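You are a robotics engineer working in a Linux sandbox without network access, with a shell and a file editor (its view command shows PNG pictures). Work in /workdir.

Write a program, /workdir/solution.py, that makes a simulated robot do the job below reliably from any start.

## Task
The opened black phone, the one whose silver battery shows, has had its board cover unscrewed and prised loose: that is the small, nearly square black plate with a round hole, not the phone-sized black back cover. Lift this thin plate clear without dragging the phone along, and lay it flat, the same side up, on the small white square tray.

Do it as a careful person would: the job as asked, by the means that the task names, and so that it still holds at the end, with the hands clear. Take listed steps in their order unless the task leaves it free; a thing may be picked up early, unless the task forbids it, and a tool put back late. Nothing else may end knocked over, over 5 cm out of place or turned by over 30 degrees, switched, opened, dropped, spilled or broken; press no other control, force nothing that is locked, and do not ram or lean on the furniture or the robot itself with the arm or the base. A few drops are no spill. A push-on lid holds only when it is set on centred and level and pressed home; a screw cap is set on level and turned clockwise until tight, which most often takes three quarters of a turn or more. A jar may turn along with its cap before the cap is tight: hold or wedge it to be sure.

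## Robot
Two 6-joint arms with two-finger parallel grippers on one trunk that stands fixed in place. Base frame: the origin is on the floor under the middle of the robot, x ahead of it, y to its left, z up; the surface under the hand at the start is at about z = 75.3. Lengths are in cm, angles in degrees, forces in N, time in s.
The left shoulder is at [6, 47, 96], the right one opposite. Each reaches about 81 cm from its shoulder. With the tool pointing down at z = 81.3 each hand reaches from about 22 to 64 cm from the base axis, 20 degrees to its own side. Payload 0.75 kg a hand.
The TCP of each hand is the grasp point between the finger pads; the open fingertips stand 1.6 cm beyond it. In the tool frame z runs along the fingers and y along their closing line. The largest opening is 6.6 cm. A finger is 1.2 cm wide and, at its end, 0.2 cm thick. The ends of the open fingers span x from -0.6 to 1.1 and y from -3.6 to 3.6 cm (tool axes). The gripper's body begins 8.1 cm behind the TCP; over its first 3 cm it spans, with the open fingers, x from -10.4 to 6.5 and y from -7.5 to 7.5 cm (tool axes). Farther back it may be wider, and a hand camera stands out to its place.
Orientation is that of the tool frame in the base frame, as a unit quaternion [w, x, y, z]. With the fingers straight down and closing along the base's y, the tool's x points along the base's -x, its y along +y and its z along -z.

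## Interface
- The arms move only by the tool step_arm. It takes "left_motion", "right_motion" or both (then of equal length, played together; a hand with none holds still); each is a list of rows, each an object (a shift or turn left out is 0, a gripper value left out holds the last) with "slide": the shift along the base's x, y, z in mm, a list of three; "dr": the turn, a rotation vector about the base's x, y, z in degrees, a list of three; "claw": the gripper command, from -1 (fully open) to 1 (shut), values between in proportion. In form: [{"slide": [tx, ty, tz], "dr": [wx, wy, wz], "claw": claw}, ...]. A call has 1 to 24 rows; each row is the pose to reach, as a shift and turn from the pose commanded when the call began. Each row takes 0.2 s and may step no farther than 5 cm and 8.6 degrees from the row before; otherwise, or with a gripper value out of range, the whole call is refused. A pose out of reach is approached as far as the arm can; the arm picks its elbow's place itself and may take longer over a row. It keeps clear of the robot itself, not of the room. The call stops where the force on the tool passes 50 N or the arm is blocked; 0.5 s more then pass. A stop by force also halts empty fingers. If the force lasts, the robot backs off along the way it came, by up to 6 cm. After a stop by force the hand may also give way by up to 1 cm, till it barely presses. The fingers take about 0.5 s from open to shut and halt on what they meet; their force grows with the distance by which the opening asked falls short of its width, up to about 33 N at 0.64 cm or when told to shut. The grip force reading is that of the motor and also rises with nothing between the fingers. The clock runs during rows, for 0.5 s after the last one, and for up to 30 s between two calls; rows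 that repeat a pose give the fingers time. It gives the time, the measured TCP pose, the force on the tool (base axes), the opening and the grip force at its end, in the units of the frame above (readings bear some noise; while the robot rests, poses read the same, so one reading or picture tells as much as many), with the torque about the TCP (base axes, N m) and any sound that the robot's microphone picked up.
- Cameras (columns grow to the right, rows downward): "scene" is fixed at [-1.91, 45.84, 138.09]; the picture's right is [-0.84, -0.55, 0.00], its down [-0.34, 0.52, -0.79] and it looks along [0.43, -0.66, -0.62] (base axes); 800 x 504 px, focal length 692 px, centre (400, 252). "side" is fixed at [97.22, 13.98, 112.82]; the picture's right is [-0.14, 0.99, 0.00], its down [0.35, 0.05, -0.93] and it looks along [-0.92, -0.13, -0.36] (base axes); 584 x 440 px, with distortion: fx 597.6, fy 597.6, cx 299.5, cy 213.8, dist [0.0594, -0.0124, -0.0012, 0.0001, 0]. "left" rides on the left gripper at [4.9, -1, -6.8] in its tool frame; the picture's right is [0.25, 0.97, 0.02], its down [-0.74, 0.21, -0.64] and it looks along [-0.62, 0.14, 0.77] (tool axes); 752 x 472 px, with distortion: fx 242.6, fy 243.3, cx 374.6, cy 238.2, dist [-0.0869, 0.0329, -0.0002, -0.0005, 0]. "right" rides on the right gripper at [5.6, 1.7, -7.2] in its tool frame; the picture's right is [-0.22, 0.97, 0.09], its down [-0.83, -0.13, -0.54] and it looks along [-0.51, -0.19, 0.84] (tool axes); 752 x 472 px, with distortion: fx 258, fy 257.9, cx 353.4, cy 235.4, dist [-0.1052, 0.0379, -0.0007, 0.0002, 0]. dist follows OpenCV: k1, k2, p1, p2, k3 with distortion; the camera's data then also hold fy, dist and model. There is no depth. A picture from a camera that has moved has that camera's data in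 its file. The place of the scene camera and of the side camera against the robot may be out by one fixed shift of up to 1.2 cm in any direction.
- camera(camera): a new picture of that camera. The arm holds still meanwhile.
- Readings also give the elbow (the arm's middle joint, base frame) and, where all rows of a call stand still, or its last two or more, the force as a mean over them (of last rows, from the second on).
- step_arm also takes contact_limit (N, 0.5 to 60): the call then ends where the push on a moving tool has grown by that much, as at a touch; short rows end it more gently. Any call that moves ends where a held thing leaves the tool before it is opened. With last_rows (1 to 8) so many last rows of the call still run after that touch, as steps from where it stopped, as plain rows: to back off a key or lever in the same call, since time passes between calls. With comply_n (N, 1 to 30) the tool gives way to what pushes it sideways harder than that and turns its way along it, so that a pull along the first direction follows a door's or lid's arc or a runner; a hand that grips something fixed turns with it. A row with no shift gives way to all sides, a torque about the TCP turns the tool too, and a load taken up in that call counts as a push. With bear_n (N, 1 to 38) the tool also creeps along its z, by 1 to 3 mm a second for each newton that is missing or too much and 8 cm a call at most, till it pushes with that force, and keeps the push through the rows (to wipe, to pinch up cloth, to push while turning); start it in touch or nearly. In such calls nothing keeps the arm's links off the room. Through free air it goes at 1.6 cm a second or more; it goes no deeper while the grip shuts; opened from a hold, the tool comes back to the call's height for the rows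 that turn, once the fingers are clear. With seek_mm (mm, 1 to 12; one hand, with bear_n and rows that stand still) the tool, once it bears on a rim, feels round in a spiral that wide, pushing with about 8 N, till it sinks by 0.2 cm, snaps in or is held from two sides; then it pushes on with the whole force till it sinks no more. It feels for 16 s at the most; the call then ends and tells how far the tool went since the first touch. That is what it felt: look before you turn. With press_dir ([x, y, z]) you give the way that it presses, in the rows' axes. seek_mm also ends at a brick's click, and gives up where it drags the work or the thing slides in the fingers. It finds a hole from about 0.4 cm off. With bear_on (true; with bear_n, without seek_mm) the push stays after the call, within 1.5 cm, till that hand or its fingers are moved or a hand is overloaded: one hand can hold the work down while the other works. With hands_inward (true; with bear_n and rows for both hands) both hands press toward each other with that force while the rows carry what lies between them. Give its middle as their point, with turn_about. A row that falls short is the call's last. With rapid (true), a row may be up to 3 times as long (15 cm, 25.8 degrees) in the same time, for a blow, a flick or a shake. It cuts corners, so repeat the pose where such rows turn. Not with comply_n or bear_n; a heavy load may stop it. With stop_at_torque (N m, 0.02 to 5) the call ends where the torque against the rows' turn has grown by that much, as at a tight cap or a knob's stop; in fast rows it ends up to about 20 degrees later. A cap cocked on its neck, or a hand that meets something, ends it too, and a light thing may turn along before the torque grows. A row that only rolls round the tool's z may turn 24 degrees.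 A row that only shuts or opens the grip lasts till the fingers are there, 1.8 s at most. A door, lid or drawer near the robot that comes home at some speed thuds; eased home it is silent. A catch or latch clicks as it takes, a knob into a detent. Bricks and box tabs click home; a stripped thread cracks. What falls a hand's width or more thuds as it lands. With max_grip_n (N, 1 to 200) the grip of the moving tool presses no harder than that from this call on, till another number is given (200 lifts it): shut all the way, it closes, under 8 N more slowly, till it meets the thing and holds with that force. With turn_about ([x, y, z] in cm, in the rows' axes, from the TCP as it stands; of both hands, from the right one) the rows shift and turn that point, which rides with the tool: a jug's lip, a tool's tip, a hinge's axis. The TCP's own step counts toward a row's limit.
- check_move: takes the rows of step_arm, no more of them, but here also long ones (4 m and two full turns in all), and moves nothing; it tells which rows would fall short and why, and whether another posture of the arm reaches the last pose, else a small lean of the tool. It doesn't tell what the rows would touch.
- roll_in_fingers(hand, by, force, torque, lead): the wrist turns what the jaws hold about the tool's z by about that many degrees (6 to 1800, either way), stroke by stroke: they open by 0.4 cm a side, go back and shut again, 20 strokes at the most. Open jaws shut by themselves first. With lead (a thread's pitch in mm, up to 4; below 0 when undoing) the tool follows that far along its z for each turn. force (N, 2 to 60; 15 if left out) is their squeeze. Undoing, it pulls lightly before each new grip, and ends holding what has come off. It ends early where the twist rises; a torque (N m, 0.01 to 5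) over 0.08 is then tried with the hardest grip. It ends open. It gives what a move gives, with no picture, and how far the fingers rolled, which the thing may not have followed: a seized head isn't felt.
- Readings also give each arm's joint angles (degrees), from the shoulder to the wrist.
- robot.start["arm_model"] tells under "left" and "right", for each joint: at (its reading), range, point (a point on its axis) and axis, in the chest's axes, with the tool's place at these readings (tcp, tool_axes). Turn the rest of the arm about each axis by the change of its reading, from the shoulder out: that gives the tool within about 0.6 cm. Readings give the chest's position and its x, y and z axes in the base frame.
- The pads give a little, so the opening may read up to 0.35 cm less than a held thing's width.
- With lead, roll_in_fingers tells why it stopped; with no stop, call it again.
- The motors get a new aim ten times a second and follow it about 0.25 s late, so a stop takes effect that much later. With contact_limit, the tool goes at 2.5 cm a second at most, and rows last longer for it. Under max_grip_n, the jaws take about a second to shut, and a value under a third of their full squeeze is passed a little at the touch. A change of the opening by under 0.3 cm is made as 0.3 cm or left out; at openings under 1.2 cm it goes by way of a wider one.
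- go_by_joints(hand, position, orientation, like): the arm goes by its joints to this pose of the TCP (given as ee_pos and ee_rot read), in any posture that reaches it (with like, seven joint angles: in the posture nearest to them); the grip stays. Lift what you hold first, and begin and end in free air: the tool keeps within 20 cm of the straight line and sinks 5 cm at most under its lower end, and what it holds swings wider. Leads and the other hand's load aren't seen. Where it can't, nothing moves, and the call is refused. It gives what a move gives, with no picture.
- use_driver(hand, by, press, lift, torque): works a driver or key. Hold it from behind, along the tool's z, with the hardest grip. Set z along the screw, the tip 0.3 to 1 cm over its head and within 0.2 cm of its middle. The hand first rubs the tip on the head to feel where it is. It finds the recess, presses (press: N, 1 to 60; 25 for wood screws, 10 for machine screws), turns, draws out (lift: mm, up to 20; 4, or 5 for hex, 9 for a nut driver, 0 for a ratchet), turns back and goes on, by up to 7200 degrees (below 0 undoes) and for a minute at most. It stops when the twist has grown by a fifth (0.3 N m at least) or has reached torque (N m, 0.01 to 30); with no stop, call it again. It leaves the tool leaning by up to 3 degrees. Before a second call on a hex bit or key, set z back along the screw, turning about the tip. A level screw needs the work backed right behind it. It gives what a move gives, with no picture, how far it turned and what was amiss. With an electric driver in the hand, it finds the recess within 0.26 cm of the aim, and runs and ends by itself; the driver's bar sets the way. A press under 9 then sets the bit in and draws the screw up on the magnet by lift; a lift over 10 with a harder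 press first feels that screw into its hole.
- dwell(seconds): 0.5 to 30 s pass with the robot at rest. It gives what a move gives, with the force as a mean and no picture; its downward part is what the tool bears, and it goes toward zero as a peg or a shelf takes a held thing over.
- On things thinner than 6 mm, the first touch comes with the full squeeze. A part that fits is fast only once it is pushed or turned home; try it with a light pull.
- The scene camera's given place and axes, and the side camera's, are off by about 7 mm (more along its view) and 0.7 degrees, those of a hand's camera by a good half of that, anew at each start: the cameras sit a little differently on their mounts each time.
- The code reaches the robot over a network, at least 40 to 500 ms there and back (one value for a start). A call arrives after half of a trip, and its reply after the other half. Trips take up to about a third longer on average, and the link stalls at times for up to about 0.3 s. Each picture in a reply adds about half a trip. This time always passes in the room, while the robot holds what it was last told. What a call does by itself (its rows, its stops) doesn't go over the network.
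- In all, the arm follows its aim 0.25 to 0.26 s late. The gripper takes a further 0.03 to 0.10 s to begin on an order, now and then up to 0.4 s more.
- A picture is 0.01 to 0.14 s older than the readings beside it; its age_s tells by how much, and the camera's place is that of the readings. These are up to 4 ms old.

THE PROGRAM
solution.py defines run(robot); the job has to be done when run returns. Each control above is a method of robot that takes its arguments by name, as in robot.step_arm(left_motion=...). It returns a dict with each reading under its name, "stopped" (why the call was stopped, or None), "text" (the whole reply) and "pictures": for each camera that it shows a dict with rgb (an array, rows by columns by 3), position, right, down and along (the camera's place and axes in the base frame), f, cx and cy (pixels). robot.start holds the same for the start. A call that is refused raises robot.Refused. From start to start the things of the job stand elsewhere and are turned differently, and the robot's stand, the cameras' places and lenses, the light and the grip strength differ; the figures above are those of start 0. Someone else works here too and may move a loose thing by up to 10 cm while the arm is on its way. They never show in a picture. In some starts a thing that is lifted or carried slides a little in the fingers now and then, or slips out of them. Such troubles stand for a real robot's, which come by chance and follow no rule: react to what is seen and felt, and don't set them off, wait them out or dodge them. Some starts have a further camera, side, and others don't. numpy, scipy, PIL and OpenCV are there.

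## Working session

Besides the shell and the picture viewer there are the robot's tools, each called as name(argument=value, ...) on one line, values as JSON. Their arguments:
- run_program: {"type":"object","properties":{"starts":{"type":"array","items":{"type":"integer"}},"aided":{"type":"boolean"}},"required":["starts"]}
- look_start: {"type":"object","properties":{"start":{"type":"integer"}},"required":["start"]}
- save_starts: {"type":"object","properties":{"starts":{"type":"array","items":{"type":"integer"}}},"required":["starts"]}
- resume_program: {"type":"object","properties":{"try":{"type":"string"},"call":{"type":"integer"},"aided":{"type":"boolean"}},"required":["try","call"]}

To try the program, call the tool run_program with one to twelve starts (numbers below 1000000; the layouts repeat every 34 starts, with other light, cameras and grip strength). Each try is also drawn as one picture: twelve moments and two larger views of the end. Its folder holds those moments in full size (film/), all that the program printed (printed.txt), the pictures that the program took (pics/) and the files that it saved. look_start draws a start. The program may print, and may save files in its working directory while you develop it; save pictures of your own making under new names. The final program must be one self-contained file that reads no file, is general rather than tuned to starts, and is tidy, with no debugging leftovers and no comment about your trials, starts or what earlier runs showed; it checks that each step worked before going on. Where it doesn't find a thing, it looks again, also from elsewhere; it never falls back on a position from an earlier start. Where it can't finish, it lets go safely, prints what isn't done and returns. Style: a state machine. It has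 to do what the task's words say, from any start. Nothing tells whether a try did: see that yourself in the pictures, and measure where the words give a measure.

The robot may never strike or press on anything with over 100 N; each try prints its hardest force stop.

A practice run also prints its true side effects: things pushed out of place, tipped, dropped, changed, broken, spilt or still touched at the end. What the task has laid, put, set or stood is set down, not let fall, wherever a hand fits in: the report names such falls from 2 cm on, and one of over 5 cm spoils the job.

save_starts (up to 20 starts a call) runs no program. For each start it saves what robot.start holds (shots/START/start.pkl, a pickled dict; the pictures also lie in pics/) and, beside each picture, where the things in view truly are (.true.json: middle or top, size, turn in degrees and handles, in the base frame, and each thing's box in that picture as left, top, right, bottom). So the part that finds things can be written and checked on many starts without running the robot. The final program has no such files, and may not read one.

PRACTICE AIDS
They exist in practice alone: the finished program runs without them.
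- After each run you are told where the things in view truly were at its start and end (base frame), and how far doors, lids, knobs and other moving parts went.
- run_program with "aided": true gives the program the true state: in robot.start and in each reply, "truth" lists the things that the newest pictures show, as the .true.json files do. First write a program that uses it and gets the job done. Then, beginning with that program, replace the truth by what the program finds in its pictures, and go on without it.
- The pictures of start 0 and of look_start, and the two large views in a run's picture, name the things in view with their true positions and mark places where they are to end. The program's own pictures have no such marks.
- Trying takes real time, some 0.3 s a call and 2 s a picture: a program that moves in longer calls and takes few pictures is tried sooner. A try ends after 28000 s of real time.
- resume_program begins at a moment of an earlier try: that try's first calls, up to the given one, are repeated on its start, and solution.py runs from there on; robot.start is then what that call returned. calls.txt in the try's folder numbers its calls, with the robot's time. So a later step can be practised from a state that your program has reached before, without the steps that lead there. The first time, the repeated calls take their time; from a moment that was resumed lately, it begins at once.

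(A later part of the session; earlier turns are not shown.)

run_program(starts=[3012,3013,3014,3015,3016,3017,3018,3019,3020,3021,3022,3023])

```text
start 3012: the program ran to its end; ended at 299 s after 235 calls; force stops 0; side effects: none; picture: runs/031_start3012/film.png
truly, at the start (base frame, cm): board cover middle [31.5, 12.2, 75.8], turned 89.0 degrees; battery tray middle [24.1, -16.1, 75.1], turned 39.0 degrees; phone middle [48.6, -27.7, 79.0], turned 136.0 degrees; phone battery middle [37.0, 11.6, 75.5], turned 89.0 degrees; speaker cover middle [42.3, 11.4, 75.6], turned 89.0 degrees; phone middle [49.5, -28.2, 79.1], turned 136.0 degrees; open phone middle [35.8, 11.6, 75.3], turned 89.0 degrees; phone middle [50.5, -28.2, 79.0], turned 136.0 degrees; phone middle [51.4, -28.6, 79.1], turned 136.0 degrees; phone frame middle [52.4, -28.7, 79.0], turned 136.0 degrees; screw dish middle [50.1, 14.2, 75.7], turned 32.0 degrees; phone middle [53.6, -28.6, 78.7], turned 136.0 degrees; phone middle [54.6, -28.2, 78.5], turned 136.0 degrees; phone middle [55.2, -28.9, 79.1], turned 136.0 degrees; phone screen middle [55.8, -28.9, 79.0], turned 134.0 degrees; phone middle [56.3, -29.4, 79.0], turned 136.0 degrees
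truly, at the end (base frame, cm): board cover middle [23.9, -16.0, 75.4], turned 179.0 degrees; battery tray middle [24.1, -16.1, 75.1], turned 39.0 degrees; bottle cap middle [46.9, 63.3, 88.6], turned 52.0 degrees; open phone middle [35.7, 11.5, 75.3], turned 89.0 degrees; phone middle [48.6, -27.7, 79.0], turned 136.0 degrees; phone battery middle [36.9, 11.5, 75.5], turned 89.0 degrees; phone middle [49.5, -28.2, 79.1], turned 136.0 degrees; phone middle [50.5, -28.2, 79.0], turned 136.0 degrees; speaker cover middle [42.2, 11.4, 75.6], turned 89.0 degrees; phone middle [51.4, -28.6, 79.1], turned 136.0 degrees; phone frame middle [52.4, -28.7, 79.0], turned 136.0 degrees; wrist strap middle [56.5, -9.7, 75.9], its own corners [[63.7, -11.1, 75.8], [63.8, -9.1, 75.8], [63.8, -9.1, 75.6], [63.7, -11.1, 75.6]], 54% lying open; distilled water bottle middle [46.9, 63.3, 82.0], turned 52.0 degrees; phone middle [53.6, -28.6, 78.7], turned 136.0 degrees; wrist strap middle [57.6, -7.5, 75.7], its own corners [[63.8, -10.4, 75.3], [64.4, -8.3, 75.3], [64.4, -8.3, 75.2], [63.8, -10.4, 75.2]], 61% lying open; phone middle [55.2, -28.9, 79.1], turned 136.0 degrees
truly, parts that move: swivel cap turns from 0 (shut) to 360 (open) degrees: 0 at the start, 0 to 0 on the way, -0 at the end; key tag turns from -85 (shut) to 85 (open) degrees: -0.3 at the start, -0.3 to -0.3 on the way, -0.3 at the end; chain link turns from -85 (shut) to 85 (open) degrees: 0.1 at the start, 0.1 to 0.1 on the way, 0.1 at the end
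The step 'touch' was cut short: the plate isn't where it lay
Done: the board cover lies flat on the tray.

start 3013: the program ran to its end; ended at 452 s after 361 calls; force stops 0; side effects: none; picture: runs/031_start3013/film.png
truly, at the start (base frame, cm): board cover middle [42.4, 9.7, 76.7], turned 84.0 degrees; battery tray middle [46.6, -16.8, 76.0], turned -40.0 degrees; open phone middle [46.6, 8.7, 76.2], turned 84.0 degrees; phone battery middle [47.8, 8.6, 76.5], turned 84.0 degrees; phone middle [58.9, -28.4, 79.9], turned 118.0 degrees; phone middle [59.5, -29.3, 80.0], turned 118.0 degrees; speaker cover middle [53.1, 8.0, 76.5], turned 84.0 degrees; phone middle [60.4, -29.8, 80.0], turned 118.0 degrees; phone middle [61.0, -30.6, 80.0], turned 118.0 degrees; phone frame middle [61.8, -31.2, 80.0], turned 118.0 degrees; wrist strap middle [65.4, -14.2, 76.8], its own corners [[72.5, -16.2, 76.7], [72.7, -14.2, 76.7], [72.7, -14.2, 76.5], [72.5, -16.2, 76.5]], 54% lying open; phone middle [62.9, -31.7, 79.6], turned 118.0 degrees; wrist strap middle [66.7, -12.1, 76.6], its own corners [[72.7, -15.5, 76.2], [73.4, -13.5, 76.2], [73.4, -13.5, 76.1], [72.7, -15.5, 76.1]], 61% lying open; phone middle [64.3, -32.8, 80.1], turned 117.0 degrees; key tag middle [67.3, -15.1, 76.1], turned to -0.3 degrees (shut -85.0, open 85.0); screw dish middle [61.1, 15.2, 76.7], turned 48.0 degrees
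truly, at the end (base frame, cm): board cover middle [43.5, 0.0, 76.0], turned 7.0 degrees; battery tray middle [46.6, -16.8, 76.0], turned -40.0 degrees; phone battery middle [47.7, 8.7, 76.5], turned 84.0 degrees; open phone middle [46.5, 8.8, 76.2], turned 84.0 degrees; speaker cover middle [52.9, 8.1, 76.5], turned 84.0 degrees; wrist strap middle [65.4, -14.2, 76.8], its own corners [[72.5, -16.2, 76.7], [72.7, -14.2, 76.7], [72.7, -14.2, 76.5], [72.5, -16.2, 76.5]], 54% lying open; wrist strap middle [66.7, -12.1, 76.6], its own corners [[72.7, -15.5, 76.2], [73.4, -13.5, 76.2], [73.4, -13.5, 76.1], [72.7, -15.5, 76.1]], 61% lying open; screw dish middle [61.1, 15.2, 76.7], turned 48.0 degrees; back cover middle [69.9, -2.7, 76.4], turned -147.0 degrees; key tag middle [67.3, -15.1, 76.1], turned to -0.3 degrees (shut -85.0, open 85.0); phone middle [58.9, -28.4, 79.9], turned 118.0 degrees; phone middle [59.5, -29.3, 80.0], turned 118.0 degrees; phone middle [60.4, -29.8, 80.0], turned 118.0 degrees; phone middle [61.0, -30.6, 80.0], turned 118.0 degrees; phone frame middle [61.8, -31.2, 80.0], turned 118.0 degrees; phone middle [62.9, -31.7, 79.6], turned 118.0 degrees
truly, parts that move: key tag turns from -85 (shut) to 85 (open) degrees: -0.3 at the start, -0.3 to -0.3 on the way, -0.3 at the end; swivel cap turns from 0 (shut) to 360 (open) degrees: 0 at the start, 0 to 0 on the way, 0 at the end
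Not done: the board cover isn't known to lie flat on the tray; the arm doesn't get to the tray.

start 3014: the program ran to its end; ended at 191 s after 137 calls; force stops 0; side effects: none; picture: runs/031_start3014/film.png
truly, at the start (base frame, cm): board cover middle [31.2, 9.9, 75.2], turned 85.0 degrees; battery tray middle [37.4, -1.1, 74.5], turned 178.0 degrees; phone middle [52.1, -25.3, 78.4], turned 114.0 degrees; wrist strap middle [54.8, -13.5, 75.3], its own corners [[61.9, -15.3, 75.2], [62.1, -13.4, 75.2], [62.1, -13.4, 75.0], [61.9, -15.3, 75.0]], 54% lying open; phone middle [52.4, -26.3, 78.5], turned 114.0 degrees; wrist strap middle [56.1, -11.4, 75.1], its own corners [[62.1, -14.7, 74.7], [62.8, -12.7, 74.7], [62.8, -12.7, 74.6], [62.1, -14.7, 74.6]], 61% lying open; phone middle [53.0, -27.1, 78.4], turned 114.0 degrees; key tag middle [56.7, -14.4, 74.6], turned to -0.3 degrees (shut -85.0, open 85.0); phone middle [53.3, -28.0, 78.5], turned 114.0 degrees; phone frame middle [53.9, -28.8, 78.5], turned 114.0 degrees; speaker cover middle [41.9, 8.4, 75.0], turned 85.0 degrees; phone battery middle [36.7, 8.9, 74.9], turned 85.0 degrees; phone middle [54.8, -29.7, 78.1], turned 114.0 degrees; open phone middle [35.5, 9.0, 74.7], turned 85.0 degrees; screw dish middle [53.8, 14.2, 75.1], turned 79.0 degrees; back cover middle [59.0, -1.9, 74.9], turned -146.0 degrees
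truly, at the end (base frame, cm): board cover middle [37.2, -1.4, 74.7], turned -2.0 degrees; battery tray middle [37.5, -1.2, 74.5], turned 178.0 degrees; speaker cover middle [42.1, 8.2, 75.0], turned 85.0 degrees; phone battery middle [36.9, 8.6, 74.9], turned 85.0 degrees; open phone middle [35.7, 8.7, 74.7], turned 85.0 degrees; wrist strap middle [54.8, -13.5, 75.3], its own corners [[61.9, -15.3, 75.2], [62.1, -13.4, 75.2], [62.1, -13.4, 75.0], [61.9, -15.3, 75.0]], 54% lying open; wrist strap middle [56.1, -11.4, 75.1], its own corners [[62.1, -14.7, 74.7], [62.8, -12.7, 74.7], [62.8, -12.7, 74.6], [62.1, -14.7, 74.6]], 61% lying open; key tag middle [56.7, -14.4, 74.6], turned to -0.3 degrees (shut -85.0, open 85.0); back cover middle [59.0, -1.9, 74.9], turned -146.0 degrees; phone middle [52.1, -25.3, 78.4], turned 114.0 degrees; phone middle [52.4, -26.3, 78.5], turned 114.0 degrees; screw dish middle [53.8, 14.2, 75.1], turned 79.0 degrees; phone middle [53.0, -27.1, 78.4], turned 114.0 degrees; phone middle [53.3, -28.0, 78.5], turned 114.0 degrees; key ring middle [63.1, -14.3, 74.7], turned 81.0 degrees; phone frame middle [53.9, -28.8, 78.5], turned 114.0 degrees
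truly, parts that move: key tag turns from -85 (shut) to 85 (open) degrees: -0.3 at the start, -0.3 to -0.3 on the way, -0.3 at the end; swivel cap turns from 0 (shut) to 360 (open) degrees: 0 at the start, 0 to 0 on the way, 0 at the end
The step 'carry' was cut short: stopped in row 10 (left hand): the held thing left the tool; the commanded pose is now the measured one
Done: the board cover lies flat on the tray.

start 3015: the program ran to its end; ended at 140 s after 86 calls; force stops 0; side effects: none; picture: runs/031_start3015/film.png
truly, at the start (base frame, cm): board cover middle [30.1, 2.0, 75.9], turned 83.0 degrees; battery tray middle [30.6, -31.0, 75.2], turned -49.0 degrees; open phone middle [34.3, 0.9, 75.4], turned 83.0 degrees; phone battery middle [35.5, 0.8, 75.7], turned 83.0 degrees; speaker cover middle [40.7, 0.2, 75.7], turned 83.0 degrees; phone middle [46.1, -39.2, 79.1], turned 155.0 degrees; phone middle [47.0, -39.8, 79.2], turned 155.0 degrees; phone middle [47.9, -40.0, 79.2], turned 156.0 degrees; phone middle [48.7, -40.6, 79.2], turned 156.0 degrees; phone frame middle [49.6, -40.9, 79.1], turned 155.0 degrees; screw dish middle [47.4, 0.7, 75.9], turned 61.0 degrees; phone middle [50.7, -41.0, 78.8], turned 155.0 degrees; phone middle [51.9, -40.8, 78.7], turned 155.0 degrees; phone middle [52.3, -41.6, 79.3], turned 157.0 degrees; phone screen middle [52.8, -41.8, 79.0], turned 154.0 degrees; phone middle [53.3, -42.3, 79.1], turned 154.0 degrees
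truly, at the end (base frame, cm): board cover middle [31.0, -31.0, 75.5], turned 151.0 degrees; battery tray middle [30.6, -31.0, 75.2], turned -49.0 degrees; phone middle [46.1, -39.2, 79.1], turned 155.0 degrees; phone middle [47.0, -39.8, 79.2], turned 155.0 degrees; phone middle [47.9, -40.0, 79.2], turned 156.0 degrees; phone middle [48.7, -40.6, 79.2], turned 156.0 degrees; phone frame middle [49.6, -40.9, 79.1], turned 155.0 degrees; phone middle [50.7, -41.0, 78.8], turned 155.0 degrees; wrist strap middle [52.8, -22.2, 76.0], its own corners [[59.8, -24.3, 75.9], [60.1, -22.3, 75.9], [60.1, -22.3, 75.8], [59.8, -24.3, 75.8]], 54% lying open; phone middle [51.9, -40.8, 78.7], turned 155.0 degrees; phone middle [52.3, -41.6, 79.3], turned 157.0 degrees; phone screen middle [52.8, -41.8, 79.0], turned 154.0 degrees; wrist strap middle [54.1, -20.2, 75.9], its own corners [[60.0, -23.6, 75.5], [60.8, -21.6, 75.5], [60.8, -21.6, 75.3], [60.0, -23.6, 75.3]], 61% lying open; key tag middle [54.7, -23.1, 75.4], turned to -0.3 degrees (shut -85.0, open 85.0); phone middle [53.3, -42.3, 79.1], turned 154.0 degrees; phone middle [54.8, -41.4, 79.2], turned 157.0 degrees
truly, parts that move: key tag turns from -85 (shut) to 85 (open) degrees: -0.3 at the start, -0.3 to -0.3 on the way, -0.3 at the end; batteries drawer slides from 0 (shut) to 90 (open) mm: 0 at the start, 0 to 0 on the way, 0 at the end; boards drawer slides from 0 (shut) to 90 (open) mm: 0 at the start, 0 to 0 on the way, 0 at the end; cameras drawer slides from 0 (shut) to 90 (open) mm: 0 at the start, 0 to 0 on the way, 0 at the end; bath lid turns from 0 (shut) to 100 (open) degrees: -0 at the start, -0 to -0 on the way, -0 at the end
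The step 'set_down' was cut short: stopped in row 2 (right hand): the held thing left the tool; the commanded pose is now the measured one
Done: the board cover lies flat on the tray.

start 3016: the program ran to its end; ended at 132 s after 84 calls; force stops 0; side effects: none; picture: runs/031_start3016/film.png
truly, at the start (base frame, cm): board cover middle [35.2, 6.7, 76.1], turned 85.0 degrees; battery tray middle [41.7, -10.1, 75.5], turned 105.0 degrees; phone middle [53.0, -31.4, 79.3], turned 132.0 degrees; phone middle [53.6, -32.2, 79.4], turned 132.0 degrees; phone middle [54.5, -32.7, 79.4], turned 132.0 degrees; phone middle [55.1, -33.5, 79.4], turned 131.0 degrees; phone frame middle [56.0, -34.0, 79.6], turned 132.0 degrees; phone middle [57.1, -34.4, 79.0], turned 132.0 degrees; phone middle [58.5, -35.4, 79.5], turned 131.0 degrees; phone screen middle [58.9, -35.6, 79.3], turned 131.0 degrees; open phone middle [39.4, 5.8, 75.6], turned 85.0 degrees; phone battery middle [40.6, 5.7, 75.9], turned 85.0 degrees; wrist strap middle [58.6, -16.9, 76.2], its own corners [[65.7, -18.8, 76.1], [65.9, -16.8, 76.1], [65.9, -16.8, 76.0], [65.7, -18.8, 76.0]], 54% lying open; phone middle [59.3, -36.3, 79.3], turned 132.0 degrees; phone middle [61.1, -35.9, 79.4], turned 132.0 degrees; key tag middle [60.4, -17.8, 75.6], turned to -0.3 degrees (shut -85.0, open 85.0)
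truly, at the end (base frame, cm): board cover middle [41.5, -10.1, 75.7], turned 105.0 degrees; battery tray middle [41.8, -10.1, 75.5], turned 105.0 degrees; speaker cover middle [45.8, 5.2, 75.9], turned 85.0 degrees; phone battery middle [40.5, 5.7, 75.9], turned 85.0 degrees; open phone middle [39.3, 5.8, 75.6], turned 85.0 degrees; wrist strap middle [58.6, -16.9, 76.2], its own corners [[65.7, -18.8, 76.1], [65.9, -16.8, 76.1], [65.9, -16.8, 76.0], [65.7, -18.8, 76.0]], 54% lying open; wrist strap middle [59.8, -14.8, 76.1], its own corners [[65.8, -18.1, 75.7], [66.6, -16.1, 75.7], [66.6, -16.1, 75.5], [65.8, -18.1, 75.5]], 61% lying open; back cover middle [62.9, -5.3, 75.8], turned -146.0 degrees; key tag middle [60.4, -17.8, 75.6], turned to -0.3 degrees (shut -85.0, open 85.0); screw dish middle [51.5, 11.3, 76.1], turned 102.0 degrees; phone middle [53.0, -31.4, 79.3], turned 132.0 degrees; phone middle [53.6, -32.2, 79.4], turned 132.0 degrees; key ring middle [66.9, -17.8, 75.6], turned 81.0 degrees; phone middle [54.5, -32.7, 79.4], turned 132.0 degrees; phone middle [55.1, -33.5, 79.4], turned 131.0 degrees; phone frame middle [56.0, -34.0, 79.6], turned 132.0 degrees
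truly, parts that move: key tag turns from -85 (shut) to 85 (open) degrees: -0.3 at the start, -0.3 to -0.3 on the way, -0.3 at the end; swabs drawer slides from 0 (shut) to 90 (open) mm: -0 at the start, -0 to -0 on the way, -0 at the end; batteries drawer slides from 0 (shut) to 90 (open) mm: 0 at the start, 0 to 0 on the way, 0 at the end; cameras drawer slides from 0 (shut) to 90 (open) mm: 0 at the start, 0 to 0 on the way, 0 at the end; boards drawer slides from 0 (shut) to 90 (open) mm: 0 at the start, 0 to 0 on the way, 0 at the end
Done: the board cover lies flat on the tray.

start 3017: the program ran to its end; ended at 107 s after 108 calls; force stops 0; side effects: none; picture: runs/031_start3017/film.png
truly, at the start (base frame, cm): board cover middle [44.9, 6.8, 75.5], turned 86.0 degrees; battery tray middle [35.6, -5.7, 74.8], turned 124.0 degrees; open phone middle [49.2, 6.0, 75.0], turned 86.0 degrees; phone battery middle [50.4, 5.9, 75.3], turned 86.0 degrees; speaker cover middle [55.7, 5.6, 75.3], turned 86.0 degrees; screw dish middle [64.0, 7.2, 75.4], turned 133.0 degrees; long brush middle [71.9, 21.2, 75.3], turned -49.0 degrees; bottle cap middle [61.0, 49.4, 88.3], turned 138.0 degrees; phone middle [62.3, -30.5, 78.7], turned 123.0 degrees; phone middle [63.0, -31.3, 78.8], turned 123.0 degrees; distilled water bottle middle [61.0, 49.4, 81.7], turned 138.0 degrees; phone middle [63.8, -31.7, 78.8], turned 123.0 degrees; phone middle [64.5, -32.5, 78.8], turned 123.0 degrees; back cover middle [72.9, -4.4, 75.2], turned -145.0 degrees; wrist strap middle [69.0, -16.1, 75.6], its own corners [[76.1, -17.8, 75.5], [76.3, -15.8, 75.5], [76.3, -15.8, 75.3], [76.1, -17.8, 75.4]], 54% lying open; phone frame middle [65.4, -32.9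, 78.8], turned 123.0 degrees
truly, at the end (base frame, cm): board cover middle [35.6, -5.8, 75.1], turned 84.0 degrees; battery tray middle [35.6, -5.8, 74.8], turned 124.0 degrees; open phone middle [49.1, 5.9, 75.0], turned 86.0 degrees; phone battery middle [50.3, 5.8, 75.3], turned 86.0 degrees; speaker cover middle [55.6, 5.5, 75.3], turned 86.0 degrees; screw dish middle [64.0, 7.2, 75.4], turned 133.0 degrees; phone middle [62.3, -30.5, 78.7], turned 123.0 degrees; wrist strap middle [69.0, -16.1, 75.6], its own corners [[76.1, -17.8, 75.5], [76.3, -15.8, 75.5], [76.3, -15.8, 75.3], [76.1, -17.8, 75.4]], 54% lying open; phone middle [63.0, -31.3, 78.8], turned 123.0 degrees; wrist strap middle [70.2, -14.0, 75.5], its own corners [[76.3, -17.1, 75.1], [76.9, -15.1, 75.0], [76.9, -15.1, 74.9], [76.3, -17.1, 74.9]], 61% lying open; phone middle [63.8, -31.7, 78.8], turned 123.0 degrees; key tag middle [70.9, -16.9, 74.9], turned to -0.3 degrees (shut -85.0, open 85.0); phone middle [64.5, -32.5, 78.8], turned 123.0 degrees; phone frame middle [65.4, -32.9, 78.8], turned 123.0 degrees; back cover middle [72.9, -4.4, 75.2], turned -145.0 degrees; phone middle [66.5, -33.3, 78.4], turned 123.0 degrees
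truly, parts that move: key tag turns from -85 (shut) to 85 (open) degrees: -0.3 at the start, -0.3 to -0.3 on the way, -0.3 at the end; swivel cap turns from 0 (shut) to 360 (open) degrees: 0 at the start, 0 to 0 on the way, 0 at the end
Done: the board cover lies flat on the tray.

start 3018: the program ran to its end; ended at 129 s after 98 calls; force stops 0; side effects: none; picture: runs/031_start3018/film.png
truly, at the start (base frame, cm): board cover middle [30.8, 8.0, 75.7], turned 95.0 degrees; battery tray middle [25.1, -12.2, 75.1], turned 137.0 degrees; speaker cover middle [41.6, 8.5, 75.6], turned 95.0 degrees; phone battery middle [36.4, 8.0, 75.5], turned 95.0 degrees; open phone middle [35.2, 7.9, 75.3], turned 95.0 degrees; screw dish middle [49.6, 13.6, 75.8], turned 84.0 degrees; phone middle [56.8, -26.2, 79.1], turned 134.0 degrees; phone middle [57.7, -26.4, 79.0], turned 134.0 degrees; phone middle [58.5, -27.1, 79.1], turned 134.0 degrees; phone frame middle [59.5, -27.4, 79.1], turned 134.0 degrees; back cover middle [60.2, 1.3, 75.4], turned -136.0 degrees; long brush middle [56.6, 28.6, 75.6], turned -14.0 degrees; wrist strap middle [58.1, -10.9, 75.9], its own corners [[65.5, -11.4, 75.8], [65.3, -9.5, 75.7], [65.3, -9.5, 75.6], [65.4, -11.4, 75.6]], 54% lying open; phone middle [61.8, -27.5, 78.5], turned 134.0 degrees; phone middle [62.2, -28.3, 79.1], turned 134.0 degrees; wrist strap middle [59.0, -8.6, 75.7], its own corners [[65.5, -10.7, 75.3], [65.9, -8.6, 75.3], [65.8, -8.6, 75.2], [65.5, -10.8, 75.2]], 61% lying open
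truly, at the end (base frame, cm): board cover middle [25.0, -12.5, 75.3], turned 136.0 degrees; battery tray middle [24.9, -12.4, 75.1], turned 136.0 degrees; bottle cap middle [42.5, 50.8, 88.6], turned 112.0 degrees; open phone middle [35.0, 7.9, 75.3], turned 95.0 degrees; phone battery middle [36.2, 8.0, 75.5], turned 95.0 degrees; speaker cover middle [41.5, 8.5, 75.6], turned 95.0 degrees; distilled water bottle middle [42.5, 50.8, 81.9], turned 112.0 degrees; wrist strap middle [58.1, -10.9, 75.9], its own corners [[65.5, -11.4, 75.8], [65.3, -9.5, 75.7], [65.3, -9.5, 75.6], [65.4, -11.4, 75.6]], 54% lying open; wrist strap middle [59.0, -8.6, 75.7], its own corners [[65.5, -10.7, 75.3], [65.9, -8.6, 75.3], [65.8, -8.6, 75.2], [65.5, -10.8, 75.2]], 61% lying open; screw dish middle [49.6, 13.6, 75.8], turned 84.0 degrees; phone middle [56.8, -26.2, 79.1], turned 134.0 degrees; batteries drawer middle [27.6, 77.4, 87.2], slid to 0.0 (shut 0.0, open 9.0); phone middle [57.7, -26.4, 79.0], turned 134.0 degrees; back cover middle [60.2, 1.3, 75.4], turned -136.0 degrees; start key middle [51.1, 66.2, 78.9], slid to -0.0 (shut 0.0, open 0.2); phone middle [58.5, -27.1, 79.1], turned 134.0 degrees
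truly, parts that move: key tag turns from -85 (shut) to 85 (open) degrees: -0.3 at the start, -0.3 to -0.3 on the way, -0.3 at the end; batteries drawer slides from 0 (shut) to 90 (open) mm: 0 at the start, 0 to 0 on the way, 0 at the end; start key slides from 0 (shut) to 2 (open) mm: -0 at the start, -0 to -0 on the way, -0 at the end; bath lid turns from 0 (shut) to 100 (open) degrees: -0 at the start, -0 to -0 on the way, -0 at the end
Done: the board cover lies flat on the tray.

start 3019: the program ran to its end; ended at 240 s after 175 calls; force stops 0; side effects: none; picture: runs/031_start3019/film.png
truly, at the start (base frame, cm): board cover middle [29.5, 7.1, 75.5], turned 91.0 degrees; battery tray middle [35.5, -26.4, 74.8], turned 94.0 degrees; speaker cover middle [40.3, 6.8, 75.3], turned 91.0 degrees; phone battery middle [35.0, 6.7, 75.3], turned 91.0 degrees; open phone middle [33.8, 6.7, 75.0], turned 91.0 degrees; screw dish middle [51.4, 10.7, 75.4], turned 38.0 degrees; back cover middle [58.4, -1.5, 75.2], turned -140.0 degrees; phone middle [52.7, -28.0, 78.8], turned 136.0 degrees; wrist strap middle [56.5, -11.3, 75.5], its own corners [[62.9, -13.9, 75.1], [63.4, -11.8, 75.0], [63.4, -11.8, 74.9], [62.9, -13.9, 74.9]], 61% lying open; phone middle [54.3, -29.1, 78.8], turned 135.0 degrees; phone middle [52.0, -27.2, 78.7], turned 137.0 degrees; phone middle [53.6, -28.4, 78.8], turned 136.0 degrees; phone frame middle [55.2, -29.6, 78.9], turned 136.0 degrees; wrist strap middle [55.5, -13.6, 75.6], its own corners [[62.8, -14.6, 75.5], [62.7, -12.6, 75.5], [62.7, -12.6, 75.3], [62.8, -14.6, 75.4]], 54% lying open; swivel cap middle [57.7, 15.7, 75.5], turned to 0.0 degrees (shut 0.0, open 360.0); glitter phone middle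 [63.2, -35.2, 83.1], turned 144.0 degrees
truly, at the end (base frame, cm): board cover middle [35.7, -26.2, 75.1], turned 54.0 degrees; battery tray middle [35.5, -26.4, 74.8], turned 94.0 degrees; phone middle [52.0, -27.2, 78.7], turned 137.0 degrees; phone middle [52.7, -28.0, 78.8], turned 136.0 degrees; phone middle [53.6, -28.4, 78.8], turned 136.0 degrees; phone middle [54.3, -29.1, 78.8], turned 135.0 degrees; phone frame middle [55.2, -29.6, 78.9], turned 136.0 degrees; phone middle [56.3, -29.9, 78.4], turned 136.0 degrees; phone middle [57.5, -30.0, 78.3], turned 136.0 degrees; phone middle [57.7, -30.9, 78.9], turned 136.0 degrees; phone screen middle [58.2, -31.1, 78.5], turned 135.0 degrees; bottle cap middle [45.1, 55.5, 88.3], turned 91.0 degrees; phone middle [58.6, -31.7, 78.7], turned 136.0 degrees; wrist strap middle [55.5, -13.6, 75.6], its own corners [[62.8, -14.6, 75.5], [62.7, -12.6, 75.5], [62.7, -12.6, 75.3], [62.8, -14.6, 75.4]], 54% lying open; phone middle [60.4, -31.2, 78.8], turned 136.0 degrees; phone middle [60.4, -32.8, 78.8], turned 136.0 degrees
truly, parts that move: swivel cap turns from 0 (shut) to 360 (open) degrees: 0 at the start, 0 to 0 on the way, 0 at the end; key tag turns from -85 (shut) to 85 (open) degrees: -0.3 at the start, -0.3 to -0.3 on the way, -0.3 at the end; batteries drawer slides from 0 (shut) to 90 (open) mm: 0 at the start, 0 to 0 on the way, 0 at the end; swabs drawer slides from 0 (shut) to 90 (open) mm: -0 at the start, -0 to -0 on the way, -0 at the end
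Done: the board cover lies flat on the tray.

start 3020: the program ran to its end; ended at 361 s after 330 calls; force stops 0; side effects: none; picture: runs/031_start3020/film.png
truly, at the start (base frame, cm): board cover middle [29.5, 8.7, 74.8], turned 90.0 degrees; battery tray middle [25.1, -10.4, 74.2], turned -72.0 degrees; phone middle [47.9, -32.1, 78.1], turned 156.0 degrees; phone middle [48.8, -32.5, 78.2], turned 156.0 degrees; phone middle [49.8, -32.6, 78.1], turned 155.0 degrees; phone middle [50.7, -33.0, 78.2], turned 153.0 degrees; phone frame middle [51.7, -33.1, 78.2], turned 155.0 degrees; phone middle [52.8, -33.0, 77.8], turned 155.0 degrees; phone middle [54.5, -33.4, 78.2], turned 155.0 degrees; phone middle [53.9, -32.7, 77.6], turned 155.0 degrees; phone middle [55.6, -33.9, 78.1], turned 155.0 degrees; phone middle [57.1, -32.7, 78.1], turned 155.0 degrees; glitter phone middle [61.1, -35.4, 82.5], turned 165.0 degrees; phone middle [57.7, -34.2, 78.2], turned 155.0 degrees; phone middle [59.4, -33.2, 78.2], turned -33.0 degrees; phone middle [60.3, -32.6, 77.9], turned 158.0 degrees
truly, at the end (base frame, cm): board cover middle [25.3, -10.4, 74.4], turned 168.0 degrees; battery tray middle [25.1, -10.4, 74.2], turned -72.0 degrees; open phone middle [33.6, 8.2, 74.4], turned 90.0 degrees; phone battery middle [34.8, 8.2, 74.6], turned 90.0 degrees; bottle cap middle [46.0, 53.7, 87.7], turned 134.0 degrees; speaker cover middle [40.1, 8.2, 74.7], turned 90.0 degrees; distilled water bottle middle [46.0, 53.7, 81.0], turned 134.0 degrees; wrist strap middle [54.8, -12.7, 75.0], its own corners [[62.1, -14.0, 74.9], [62.1, -12.0, 74.8], [62.1, -12.0, 74.7], [62.1, -14.0, 74.7]], 54% lying open; wrist strap middle [55.9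, -10.5, 74.8], its own corners [[62.2, -13.3, 74.4], [62.7, -11.2, 74.4], [62.7, -11.2, 74.3], [62.2, -13.3, 74.3]], 61% lying open; key tag middle [56.8, -13.4, 74.3], turned to -0.3 degrees (shut -85.0, open 85.0); back cover middle [58.1, -0.8, 74.5], turned -141.0 degrees; phone middle [47.9, -32.1, 78.1], turned 156.0 degrees; screw dish middle [49.0, 16.9, 74.8], turned 107.0 degrees; phone middle [48.8, -32.5, 78.2], turned 156.0 degrees; phone middle [49.8, -32.6, 78.1], turned 155.0 degrees; batteries drawer middle [33.0, 78.1, 86.3], slid to 0.0 (shut 0.0, open 9.0)
truly, parts that move: key tag turns from -85 (shut) to 85 (open) degrees: -0.3 at the start, -0.3 to -0.3 on the way, -0.3 at the end; swivel cap turns from 0 (shut) to 360 (open) degrees: 0 at the start, 0 to 0 on the way, 0 at the end; batteries drawer slides from 0 (shut) to 90 (open) mm: 0 at the start, 0 to 0 on the way, 0 at the end
The step 'carry' was cut short: stopped in row 4 (right hand): the held thing left the tool; the commanded pose is now the measured one
The step 'carry' was cut short: stopped in row 1 (right hand): the held thing left the tool; the commanded pose is now the measured one
The step 'lift' was cut short: stopped in row 4 (right hand): the held thing left the tool; the commanded pose is now the measured one
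The step 'set_down' was cut short: stopped in row 6 (right hand): the held thing left the tool; the commanded pose is now the measured one
Done: the board cover lies flat on the tray.

start 3021: the program ran to its end; ended at 195 s after 127 calls; force stops 0; side effects: none; picture: runs/031_start3021/film.png
truly, at the start (base frame, cm): board cover middle [33.1, 5.6, 75.4], turned 87.0 degrees; battery tray middle [24.4, -9.5, 74.8], turned -100.0 degrees; open phone middle [37.4, 4.9, 75.0], turned 87.0 degrees; phone battery middle [38.6, 4.8, 75.2], turned 87.0 degrees; speaker cover middle [43.9, 4.5, 75.3], turned 87.0 degrees; screw dish middle [49.9, 5.2, 75.4], turned 86.0 degrees; phone middle [53.1, -31.7, 78.8], turned 127.0 degrees; phone middle [54.0, -32.1, 78.7], turned 127.0 degrees; phone middle [54.7, -32.9, 78.8], turned 127.0 degrees; phone frame middle [55.6, -33.4, 78.6], turned 127.0 degrees; phone middle [56.8, -33.8, 78.4], turned 127.0 degrees; wrist strap middle [57.4, -17.1, 75.6], its own corners [[64.5, -18.7, 75.5], [64.7, -16.7, 75.4], [64.7, -16.7, 75.3], [64.5, -18.7, 75.3]], 54% lying open; phone middle [58.0, -33.9, 78.2], turned 127.0 degrees; phone middle [58.2, -34.8, 78.8], turned 127.0 degrees; wrist strap middle [58.6, -14.9, 75.4], its own corners [[64.7, -18.0, 75.0], [65.4, -16.0, 75.0], [65.3, -16.0, 74.9], [64.7, -18.0, 74.9]], 61% lying open; key tag middle [59.3, -17.9, 74.9], turned to -0.3 degrees (shut -85.0, open 85.0)
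truly, at the end (base frame, cm): board cover middle [24.5, -9.7, 75.0], turned 40.0 degrees; battery tray middle [24.5, -9.7, 74.8], turned -100.0 degrees; open phone middle [37.2, 4.8, 75.0], turned 87.0 degrees; phone battery middle [38.4, 4.7, 75.2], turned 87.0 degrees; speaker cover middle [43.7, 4.4, 75.3], turned 87.0 degrees; screw dish middle [49.9, 5.2, 75.4], turned 86.0 degrees; phone middle [52.4, -30.9, 78.7], turned 127.0 degrees; wrist strap middle [57.4, -17.1, 75.6], its own corners [[64.5, -18.7, 75.5], [64.7, -16.7, 75.4], [64.7, -16.7, 75.3], [64.5, -18.7, 75.3]], 54% lying open; phone middle [53.1, -31.7, 78.8], turned 127.0 degrees; wrist strap middle [58.6, -14.9, 75.4], its own corners [[64.7, -18.0, 75.0], [65.4, -16.0, 75.0], [65.3, -16.0, 74.9], [64.7, -18.0, 74.9]], 61% lying open; phone middle [54.0, -32.1, 78.7], turned 127.0 degrees; phone middle [54.7, -32.9, 78.8], turned 127.0 degrees; phone frame middle [55.6, -33.4, 78.6], turned 127.0 degrees; back cover middle [61.2, -5.3, 75.1], turned -144.0 degrees; phone middle [56.8, -33.8, 78.4], turned 127.0 degrees; glitter phone middle [63.7, -39.4, 83.1], turned 143.0 degrees
truly, parts that move: key tag turns from -85 (shut) to 85 (open) degrees: -0.3 at the start, -0.3 to -0.3 on the way, -0.3 at the end; batteries drawer slides from 0 (shut) to 90 (open) mm: 0 at the start, 0 to 0 on the way, 0 at the end; swabs drawer slides from 0 (shut) to 90 (open) mm: 0 at the start, 0 to 0 on the way, 0 at the end; boards drawer slides from 0 (shut) to 90 (open) mm: 0 at the start, 0 to 0 on the way, 0 at the end; cameras drawer slides from 0 (shut) to 90 (open) mm: 0 at the start, 0 to 0 on the way, 0 at the end; swivel cap turns from 0 (shut) to 360 (open) degrees: 0 at the start, 0 to 0 on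 the way, 0 at the end
Done: the board cover lies flat on the tray.

start 3022: the program ran to its end; ended at 101 s after 82 calls; force stops 0; side effects: none; picture: runs/031_start3022/film.png
truly, at the start (base frame, cm): board cover middle [37.6, 5.4, 76.4], turned 89.0 degrees; battery tray middle [29.3, -7.2, 75.7], turned 147.0 degrees; phone battery middle [43.1, 4.8, 76.2], turned 89.0 degrees; open phone middle [41.9, 4.8, 75.9], turned 89.0 degrees; speaker cover middle [48.4, 4.7, 76.2], turned 89.0 degrees; screw dish middle [60.0, 7.5, 76.4], turned 147.0 degrees; phone middle [56.4, -33.8, 79.7], turned 145.0 degrees; phone middle [57.4, -34.0, 79.7], turned 145.0 degrees; phone middle [58.3, -34.5, 79.7], turned 145.0 degrees; wrist strap middle [62.7, -16.3, 76.5], its own corners [[69.9, -17.7, 76.4], [70.0, -15.7, 76.4], [70.0, -15.7, 76.3], [69.9, -17.7, 76.3]], 54% lying open; phone frame middle [59.3, -34.8, 79.6], turned 145.0 degrees; phone middle [60.5, -34.8, 79.3], turned 145.0 degrees; wrist strap middle [63.8, -14.1, 76.4], its own corners [[70.0, -17.0, 76.0], [70.6, -14.9, 76.0], [70.6, -14.9, 75.8], [70.0, -17.0, 75.8]], 61% lying open; phone middle [61.7, -34.6, 79.2], turned 145.0 degrees; key tag middle [64.6, -17.0, 75.9], turned to -0.3 degrees (shut -85.0, open 85.0); phone middle [62.2, -35.4, 79.8], turned 145.0 degrees
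truly, at the end (base frame, cm): board cover middle [29.3, -7.3, 76.0], turned 147.0 degrees; battery tray middle [29.3, -7.2, 75.7], turned 147.0 degrees; open phone middle [41.7, 4.8, 75.9], turned 89.0 degrees; phone battery middle [42.9, 4.8, 76.2], turned 89.0 degrees; speaker cover middle [48.2, 4.7, 76.2], turned 89.0 degrees; bottle cap middle [60.1, 48.3, 89.2], turned 104.0 degrees; screw dish middle [60.0, 7.5, 76.4], turned 147.0 degrees; distilled water bottle middle [60.1, 48.3, 82.6], turned 104.0 degrees; wrist strap middle [62.7, -16.3, 76.5], its own corners [[69.9, -17.7, 76.4], [70.0, -15.7, 76.4], [70.0, -15.7, 76.3], [69.9, -17.7, 76.3]], 54% lying open; wrist strap middle [63.8, -14.1, 76.4], its own corners [[70.0, -17.0, 76.0], [70.6, -14.9, 76.0], [70.6, -14.9, 75.8], [70.0, -17.0, 75.8]], 61% lying open; boards drawer middle [41.9, 74.7, 82.6], slid to 0.0 (shut 0.0, open 9.0); back cover middle [66.1, -4.4, 76.1], turned -142.0 degrees; key tag middle [64.6, -17.0, 75.9], turned to -0.3 degrees (shut -85.0, open 85.0); speakers drawer middle [41.9, 74.7, 77.4], slid to 0.0 (shut 0.0, open 9.0); phone middle [57.4, -34.0, 79.7], turned 145.0 degrees; phone middle [58.3, -34.5, 79.7], turned 145.0 degrees
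truly, parts that move: key tag turns from -85 (shut) to 85 (open) degrees: -0.3 at the start, -0.3 to -0.3 on the way, -0.3 at the end; boards drawer slides from 0 (shut) to 90 (open) mm: 0 at the start, 0 to 0 on the way, 0 at the end; swivel cap turns from 0 (shut) to 360 (open) degrees: 0 at the start, 0 to 0 on the way, 0 at the end; speakers drawer slides from 0 (shut) to 90 (open) mm: 0 at the start, 0 to 0 on the way, 0 at the end
Done: the board cover lies flat on the tray.

start 3023: the program ran to its end; ended at 114 s after 90 calls; force stops 0; side effects: none; picture: runs/031_start3023/film.png
truly, at the start (base frame, cm): board cover middle [46.9, 8.3, 76.6], turned 86.0 degrees; battery tray middle [44.4, -12.5, 76.0], turned 45.0 degrees; open phone middle [51.2, 7.5, 76.1], turned 86.0 degrees; phone battery middle [52.4, 7.4, 76.4], turned 86.0 degrees; speaker cover middle [57.7, 7.1, 76.5], turned 86.0 degrees; screw dish middle [65.4, 12.3, 76.6], turned 103.0 degrees; phone middle [66.2, -27.9, 79.8], turned 130.0 degrees; phone middle [66.9, -28.7, 79.9], turned 130.0 degrees; phone middle [67.8, -29.1, 79.9], turned 130.0 degrees; phone middle [68.4, -29.9, 79.9], turned 130.0 degrees
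truly, at the end (base frame, cm): board cover middle [44.7, -12.3, 76.2], turned 84.0 degrees; battery tray middle [44.6, -12.4, 76.0], turned 45.0 degrees; open phone middle [51.1, 7.6, 76.1], turned 86.0 degrees; phone battery middle [52.3, 7.5, 76.4], turned 86.0 degrees; speaker cover middle [57.6, 7.2, 76.5], turned 86.0 degrees; phone middle [66.2, -27.9, 79.8], turned 130.0 degrees; wrist strap middle [71.0, -14.6, 76.7], its own corners [[78.1, -16.3, 76.6], [78.3, -14.3, 76.6], [78.3, -14.3, 76.5], [78.1, -16.3, 76.5]], 54% lying open; phone middle [66.9, -28.7, 79.9], turned 130.0 degrees; wrist strap middle [72.2, -12.4, 76.6], its own corners [[78.3, -15.6, 76.2], [79.0, -13.5, 76.2], [79.0, -13.6, 76.0], [78.3, -15.6, 76.0]], 61% lying open; phone middle [67.8, -29.1, 79.9], turned 130.0 degrees; key tag middle [72.9, -15.4, 76.1], turned to -0.3 degrees (shut -85.0, open 85.0); phone middle [68.4, -29.9, 79.9], turned 130.0 degrees; phone frame middle [69.3, -30.4, 79.9], turned 130.0 degrees; phone middle [70.5, -30.7, 79.5], turned 130.0 degrees; back cover middle [74.9, -2.9, 76.3], turned -145.0 degrees; screw dish middle [65.4, 12.3, 76.6], turned 103.0 degrees
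truly, parts that move: swabs drawer slides from 0 (shut) to 90 (open) mm: -0 at the start, -0 to -0 on the way, -0 at the end; cameras drawer slides from 0 (shut) to 90 (open) mm: 0 at the start, 0 to 0 on the way, 0 at the end; batteries drawer slides from 0 (shut) to 90 (open) mm: 0 at the start, 0 to 0 on the way, 0 at the end; keys drawer slides from 0 (shut) to 90 (open) mm: -0 at the start, -0 to -0 on the way, -0 at the end; boards drawer slides from 0 (shut) to 90 (open) mm: 0 at the start, 0 to 0 on the way, 0 at the end; key tag turns from -85 (shut) to 85 (open) degrees: -0.3 at the start, -0.3 to -0.3 on the way, -0.3 at the end
Done: the board cover lies flat on the tray.
```

```bash
cd /workdir && ls runs/031_start3013 && ls runs/031_start3013/pics | wc -l && cut -c1-260 runs/031_start3013/calls.txt | sed -n 40,110p
```

```text
calls.txt
film
film.png
pics
printed.txt
solution.py
122
40 56.5 s camera
41 57.6 s step_arm
42 57.8 s camera
43 59.0 s step_arm
44 59.1 s camera
45 61.5 s step_arm
46 61.6 s camera
47 62.8 s step_arm
48 63.9 s step_arm
49 65.0 s step_arm
50 66.0 s step_arm
51 67.1 s step_arm
52 68.2 s step_arm
53 69.2 s step_arm
54 70.4 s step_arm
55 71.5 s step_arm
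56 71.7 s camera
57 71.9 s camera
58 72.4 s camera
59 74.0 s step_arm
60 75.1 s step_arm
61 76.2 s step_arm
62 77.2 s step_arm
63 78.2 s step_arm
64 81.1 s step_arm
65 81.2 s camera
66 81.7 s camera
67 85.1 s step_arm
68 85.2 s camera
69 85.9 s camera
70 89.5 s step_arm
71 89.8 s camera
72 91.5 s step_arm
73 92.6 s step_arm
74 93.7 s step_arm
75 94.7 s step_arm
76 95.7 s step_arm
77 96.8 s step_arm
78 99.2 s step_arm
79 99.4 s camera
80 101.5 s step_arm
81 102.5 s step_arm
82 103.6 s step_arm
83 104.6 s step_arm
84 105.7 s step_arm
85 106.7 s step_arm
86 109.4 s step_arm
87 109.5 s camera
88 111.5 s step_arm
89 112.6 s step_arm
90 113.6 s step_arm
91 114.6 s step_arm
92 115.7 s step_arm
93 117.0 s step_arm
94 119.4 s step_arm
95 119.6 s camera
96 121.5 s step_arm
97 122.5 s step_arm
98 123.6 s step_arm
99 124.6 s step_arm
100 125.7 s step_arm
101 128.1 s step_arm
102 128.2 s camera
103 130.1 s step_arm
104 131.2 s step_arm
105 132.2 s step_arm
106 133.2 s step_arm
107 134.3 s step_arm
108 135.4 s step_arm
109 136.4 s step_arm
110 138.8 s step_arm
```

View /workdir/runs/031_start3013/film.png

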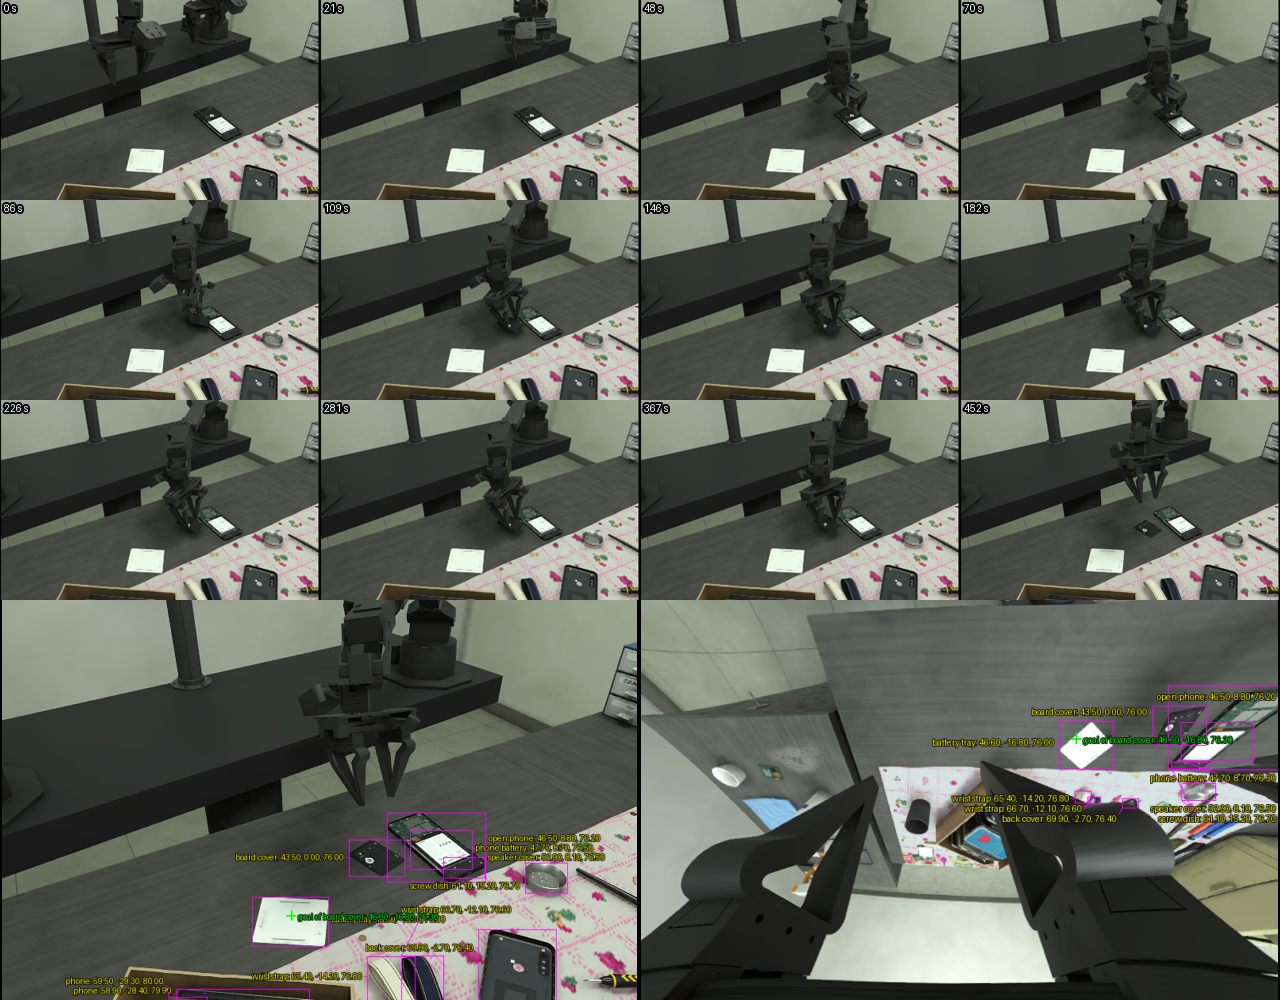

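```bash
cd /workdir && cat build.sh && cat dev_tail.txt | head -30 && cp core.py solution.py && tail -8 solution.py && cat lg.py
```

```text
cd /workdir; cat src/*.py > core.py; cat dev_tail.txt >> core.py


np.set_printoptions(precision=2,suppress=True,linewidth=200)
def log(*a):
    import re
    with open('log.txt','a') as f: f.write(re.sub(r' +',' ',' '.join('%.2f'%x if isinstance(x,float) else str(x) for x in a)).replace('[ ','[').replace(' ]',']')+'\n')
def show(p): return None if p is None else np.r_[p[:3,3].round(1),round(yaw_of(p)),round(tilt_of(p),1)]
    Job(robot).run()


np.set_printoptions(precision=2,suppress=True,linewidth=200)
def log(*a):
    import re
    with open('log.txt','a') as f: f.write(re.sub(r' +',' ',' '.join('%.2f'%x if isinstance(x,float) else str(x) for x in a)).replace('[ ','[').replace(' ]',']')+'\n')
def show(p): return None if p is None else np.r_[p[:3,3].round(1),round(yaw_of(p)),round(tilt_of(p),1)]
import sys,glob,re
mode=sys.argv[2] if len(sys.argv)>2 else ''
for d in sorted(glob.glob(f'/workdir/runs/{sys.argv[1]}'+('' if '_' in sys.argv[1] else '*'))):
    try: L=open(d+'/log.txt').read().strip().split('\n')
    except FileNotFoundError: L=[]
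    print('#',d.split('/')[-1]);n=0
    if mode=='h':
        for l in L:
            if l.startswith(('in hand','pinch','trouble','grip','== set')): print(l[:70])
        continue
    if mode=='s':
        o=[]
        for l in L:
            w=l.split()
            if w[0]=='==': o.append(w[1][:3])
            elif w[0]=='grip': o.append(f'({w[1][0]}{w[2]},{w[3]})')
            elif w[0]=='trouble': o.append('!SLIP' if 'held thing' in l else '!'+l[8:60])
            elif w[0]=='pinch': o.append(w[1])
            elif w[0]=='final': o.append(l[6:])
        print(' '.join(o)[:700], [l for l in L if l.startswith('==')][-1].split()[-1] if L else '', open(d+'/printed.txt').read()[-200:].strip()[:(5 if 'Done:' in open(d+'/printed.txt').read() else 200)])
        continue
    L=[l for l in L if not l.startswith(('tray [','in hand','tray by','wind')) and not (l.startswith('==') and 'back' not in l and not mode)]
    for i,l in enumerate(L[:400]):
        k=l.split()[0];n+=1
        if k in('hover','land','carry') and i+1<len(L) and L[i+1].split()[0]==k: continue
        print((f'{n}x ' if n>1 else '')+l[:110]);n=0
    print(open(d+'/printed.txt').read()[-300:])
```

run_program(starts=[3013])

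```text
start 3013: the program ran to its end; ended at 406 s after 328 calls; force stops 0; side effects: none; picture: runs/032_start3013/film.png
truly, at the start (base frame, cm): board cover middle [42.4, 9.7, 76.7], turned 84.0 degrees; battery tray middle [46.6, -16.8, 76.0], turned -40.0 degrees; open phone middle [46.6, 8.7, 76.2], turned 84.0 degrees; phone battery middle [47.8, 8.6, 76.5], turned 84.0 degrees; phone middle [58.9, -28.4, 79.9], turned 118.0 degrees; phone middle [59.5, -29.3, 80.0], turned 118.0 degrees; speaker cover middle [53.1, 8.0, 76.5], turned 84.0 degrees; phone middle [60.4, -29.8, 80.0], turned 118.0 degrees; phone middle [61.0, -30.6, 80.0], turned 118.0 degrees; phone frame middle [61.8, -31.2, 80.0], turned 118.0 degrees; wrist strap middle [65.4, -14.2, 76.8], its own corners [[72.5, -16.2, 76.7], [72.7, -14.2, 76.7], [72.7, -14.2, 76.5], [72.5, -16.2, 76.5]], 54% lying open; phone middle [62.9, -31.7, 79.6], turned 118.0 degrees; wrist strap middle [66.7, -12.1, 76.6], its own corners [[72.7, -15.5, 76.2], [73.4, -13.5, 76.2], [73.4, -13.5, 76.1], [72.7, -15.5, 76.1]], 61% lying open; phone middle [64.3, -32.8, 80.1], turned 117.0 degrees; key tag middle [67.3, -15.1, 76.1], turned to -0.3 degrees (shut -85.0, open 85.0); screw dish middle [61.1, 15.2, 76.7], turned 48.0 degrees
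truly, at the end (base frame, cm): board cover middle [43.2, 0.1, 76.0], turned 7.0 degrees; battery tray middle [46.6, -16.8, 76.0], turned -40.0 degrees; phone battery middle [47.7, 8.7, 76.5], turned 84.0 degrees; open phone middle [46.5, 8.8, 76.2], turned 84.0 degrees; speaker cover middle [52.9, 8.1, 76.5], turned 84.0 degrees; wrist strap middle [65.4, -14.2, 76.8], its own corners [[72.5, -16.2, 76.7], [72.7, -14.2, 76.7], [72.7, -14.2, 76.5], [72.5, -16.2, 76.5]], 54% lying open; wrist strap middle [66.7, -12.1, 76.6], its own corners [[72.7, -15.5, 76.2], [73.4, -13.5, 76.2], [73.4, -13.5, 76.1], [72.7, -15.5, 76.1]], 61% lying open; screw dish middle [61.1, 15.2, 76.7], turned 48.0 degrees; back cover middle [69.9, -2.7, 76.4], turned -147.0 degrees; key tag middle [67.3, -15.1, 76.1], turned to -0.3 degrees (shut -85.0, open 85.0); phone middle [58.9, -28.4, 79.9], turned 118.0 degrees; phone middle [59.5, -29.3, 80.0], turned 118.0 degrees; phone middle [60.4, -29.8, 80.0], turned 118.0 degrees; phone middle [61.0, -30.6, 80.0], turned 118.0 degrees; phone frame middle [61.8, -31.2, 80.0], turned 118.0 degrees; phone middle [62.9, -31.7, 79.6], turned 118.0 degrees
truly, parts that move: key tag turns from -85 (shut) to 85 (open) degrees: -0.3 at the start, -0.3 to -0.3 on the way, -0.3 at the end; swivel cap turns from 0 (shut) to 360 (open) degrees: 0 at the start, 0 to 0 on the way, 0 at the end
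Not done: the board cover isn't known to lie flat on the tray; the arm doesn't get to the tray.
```

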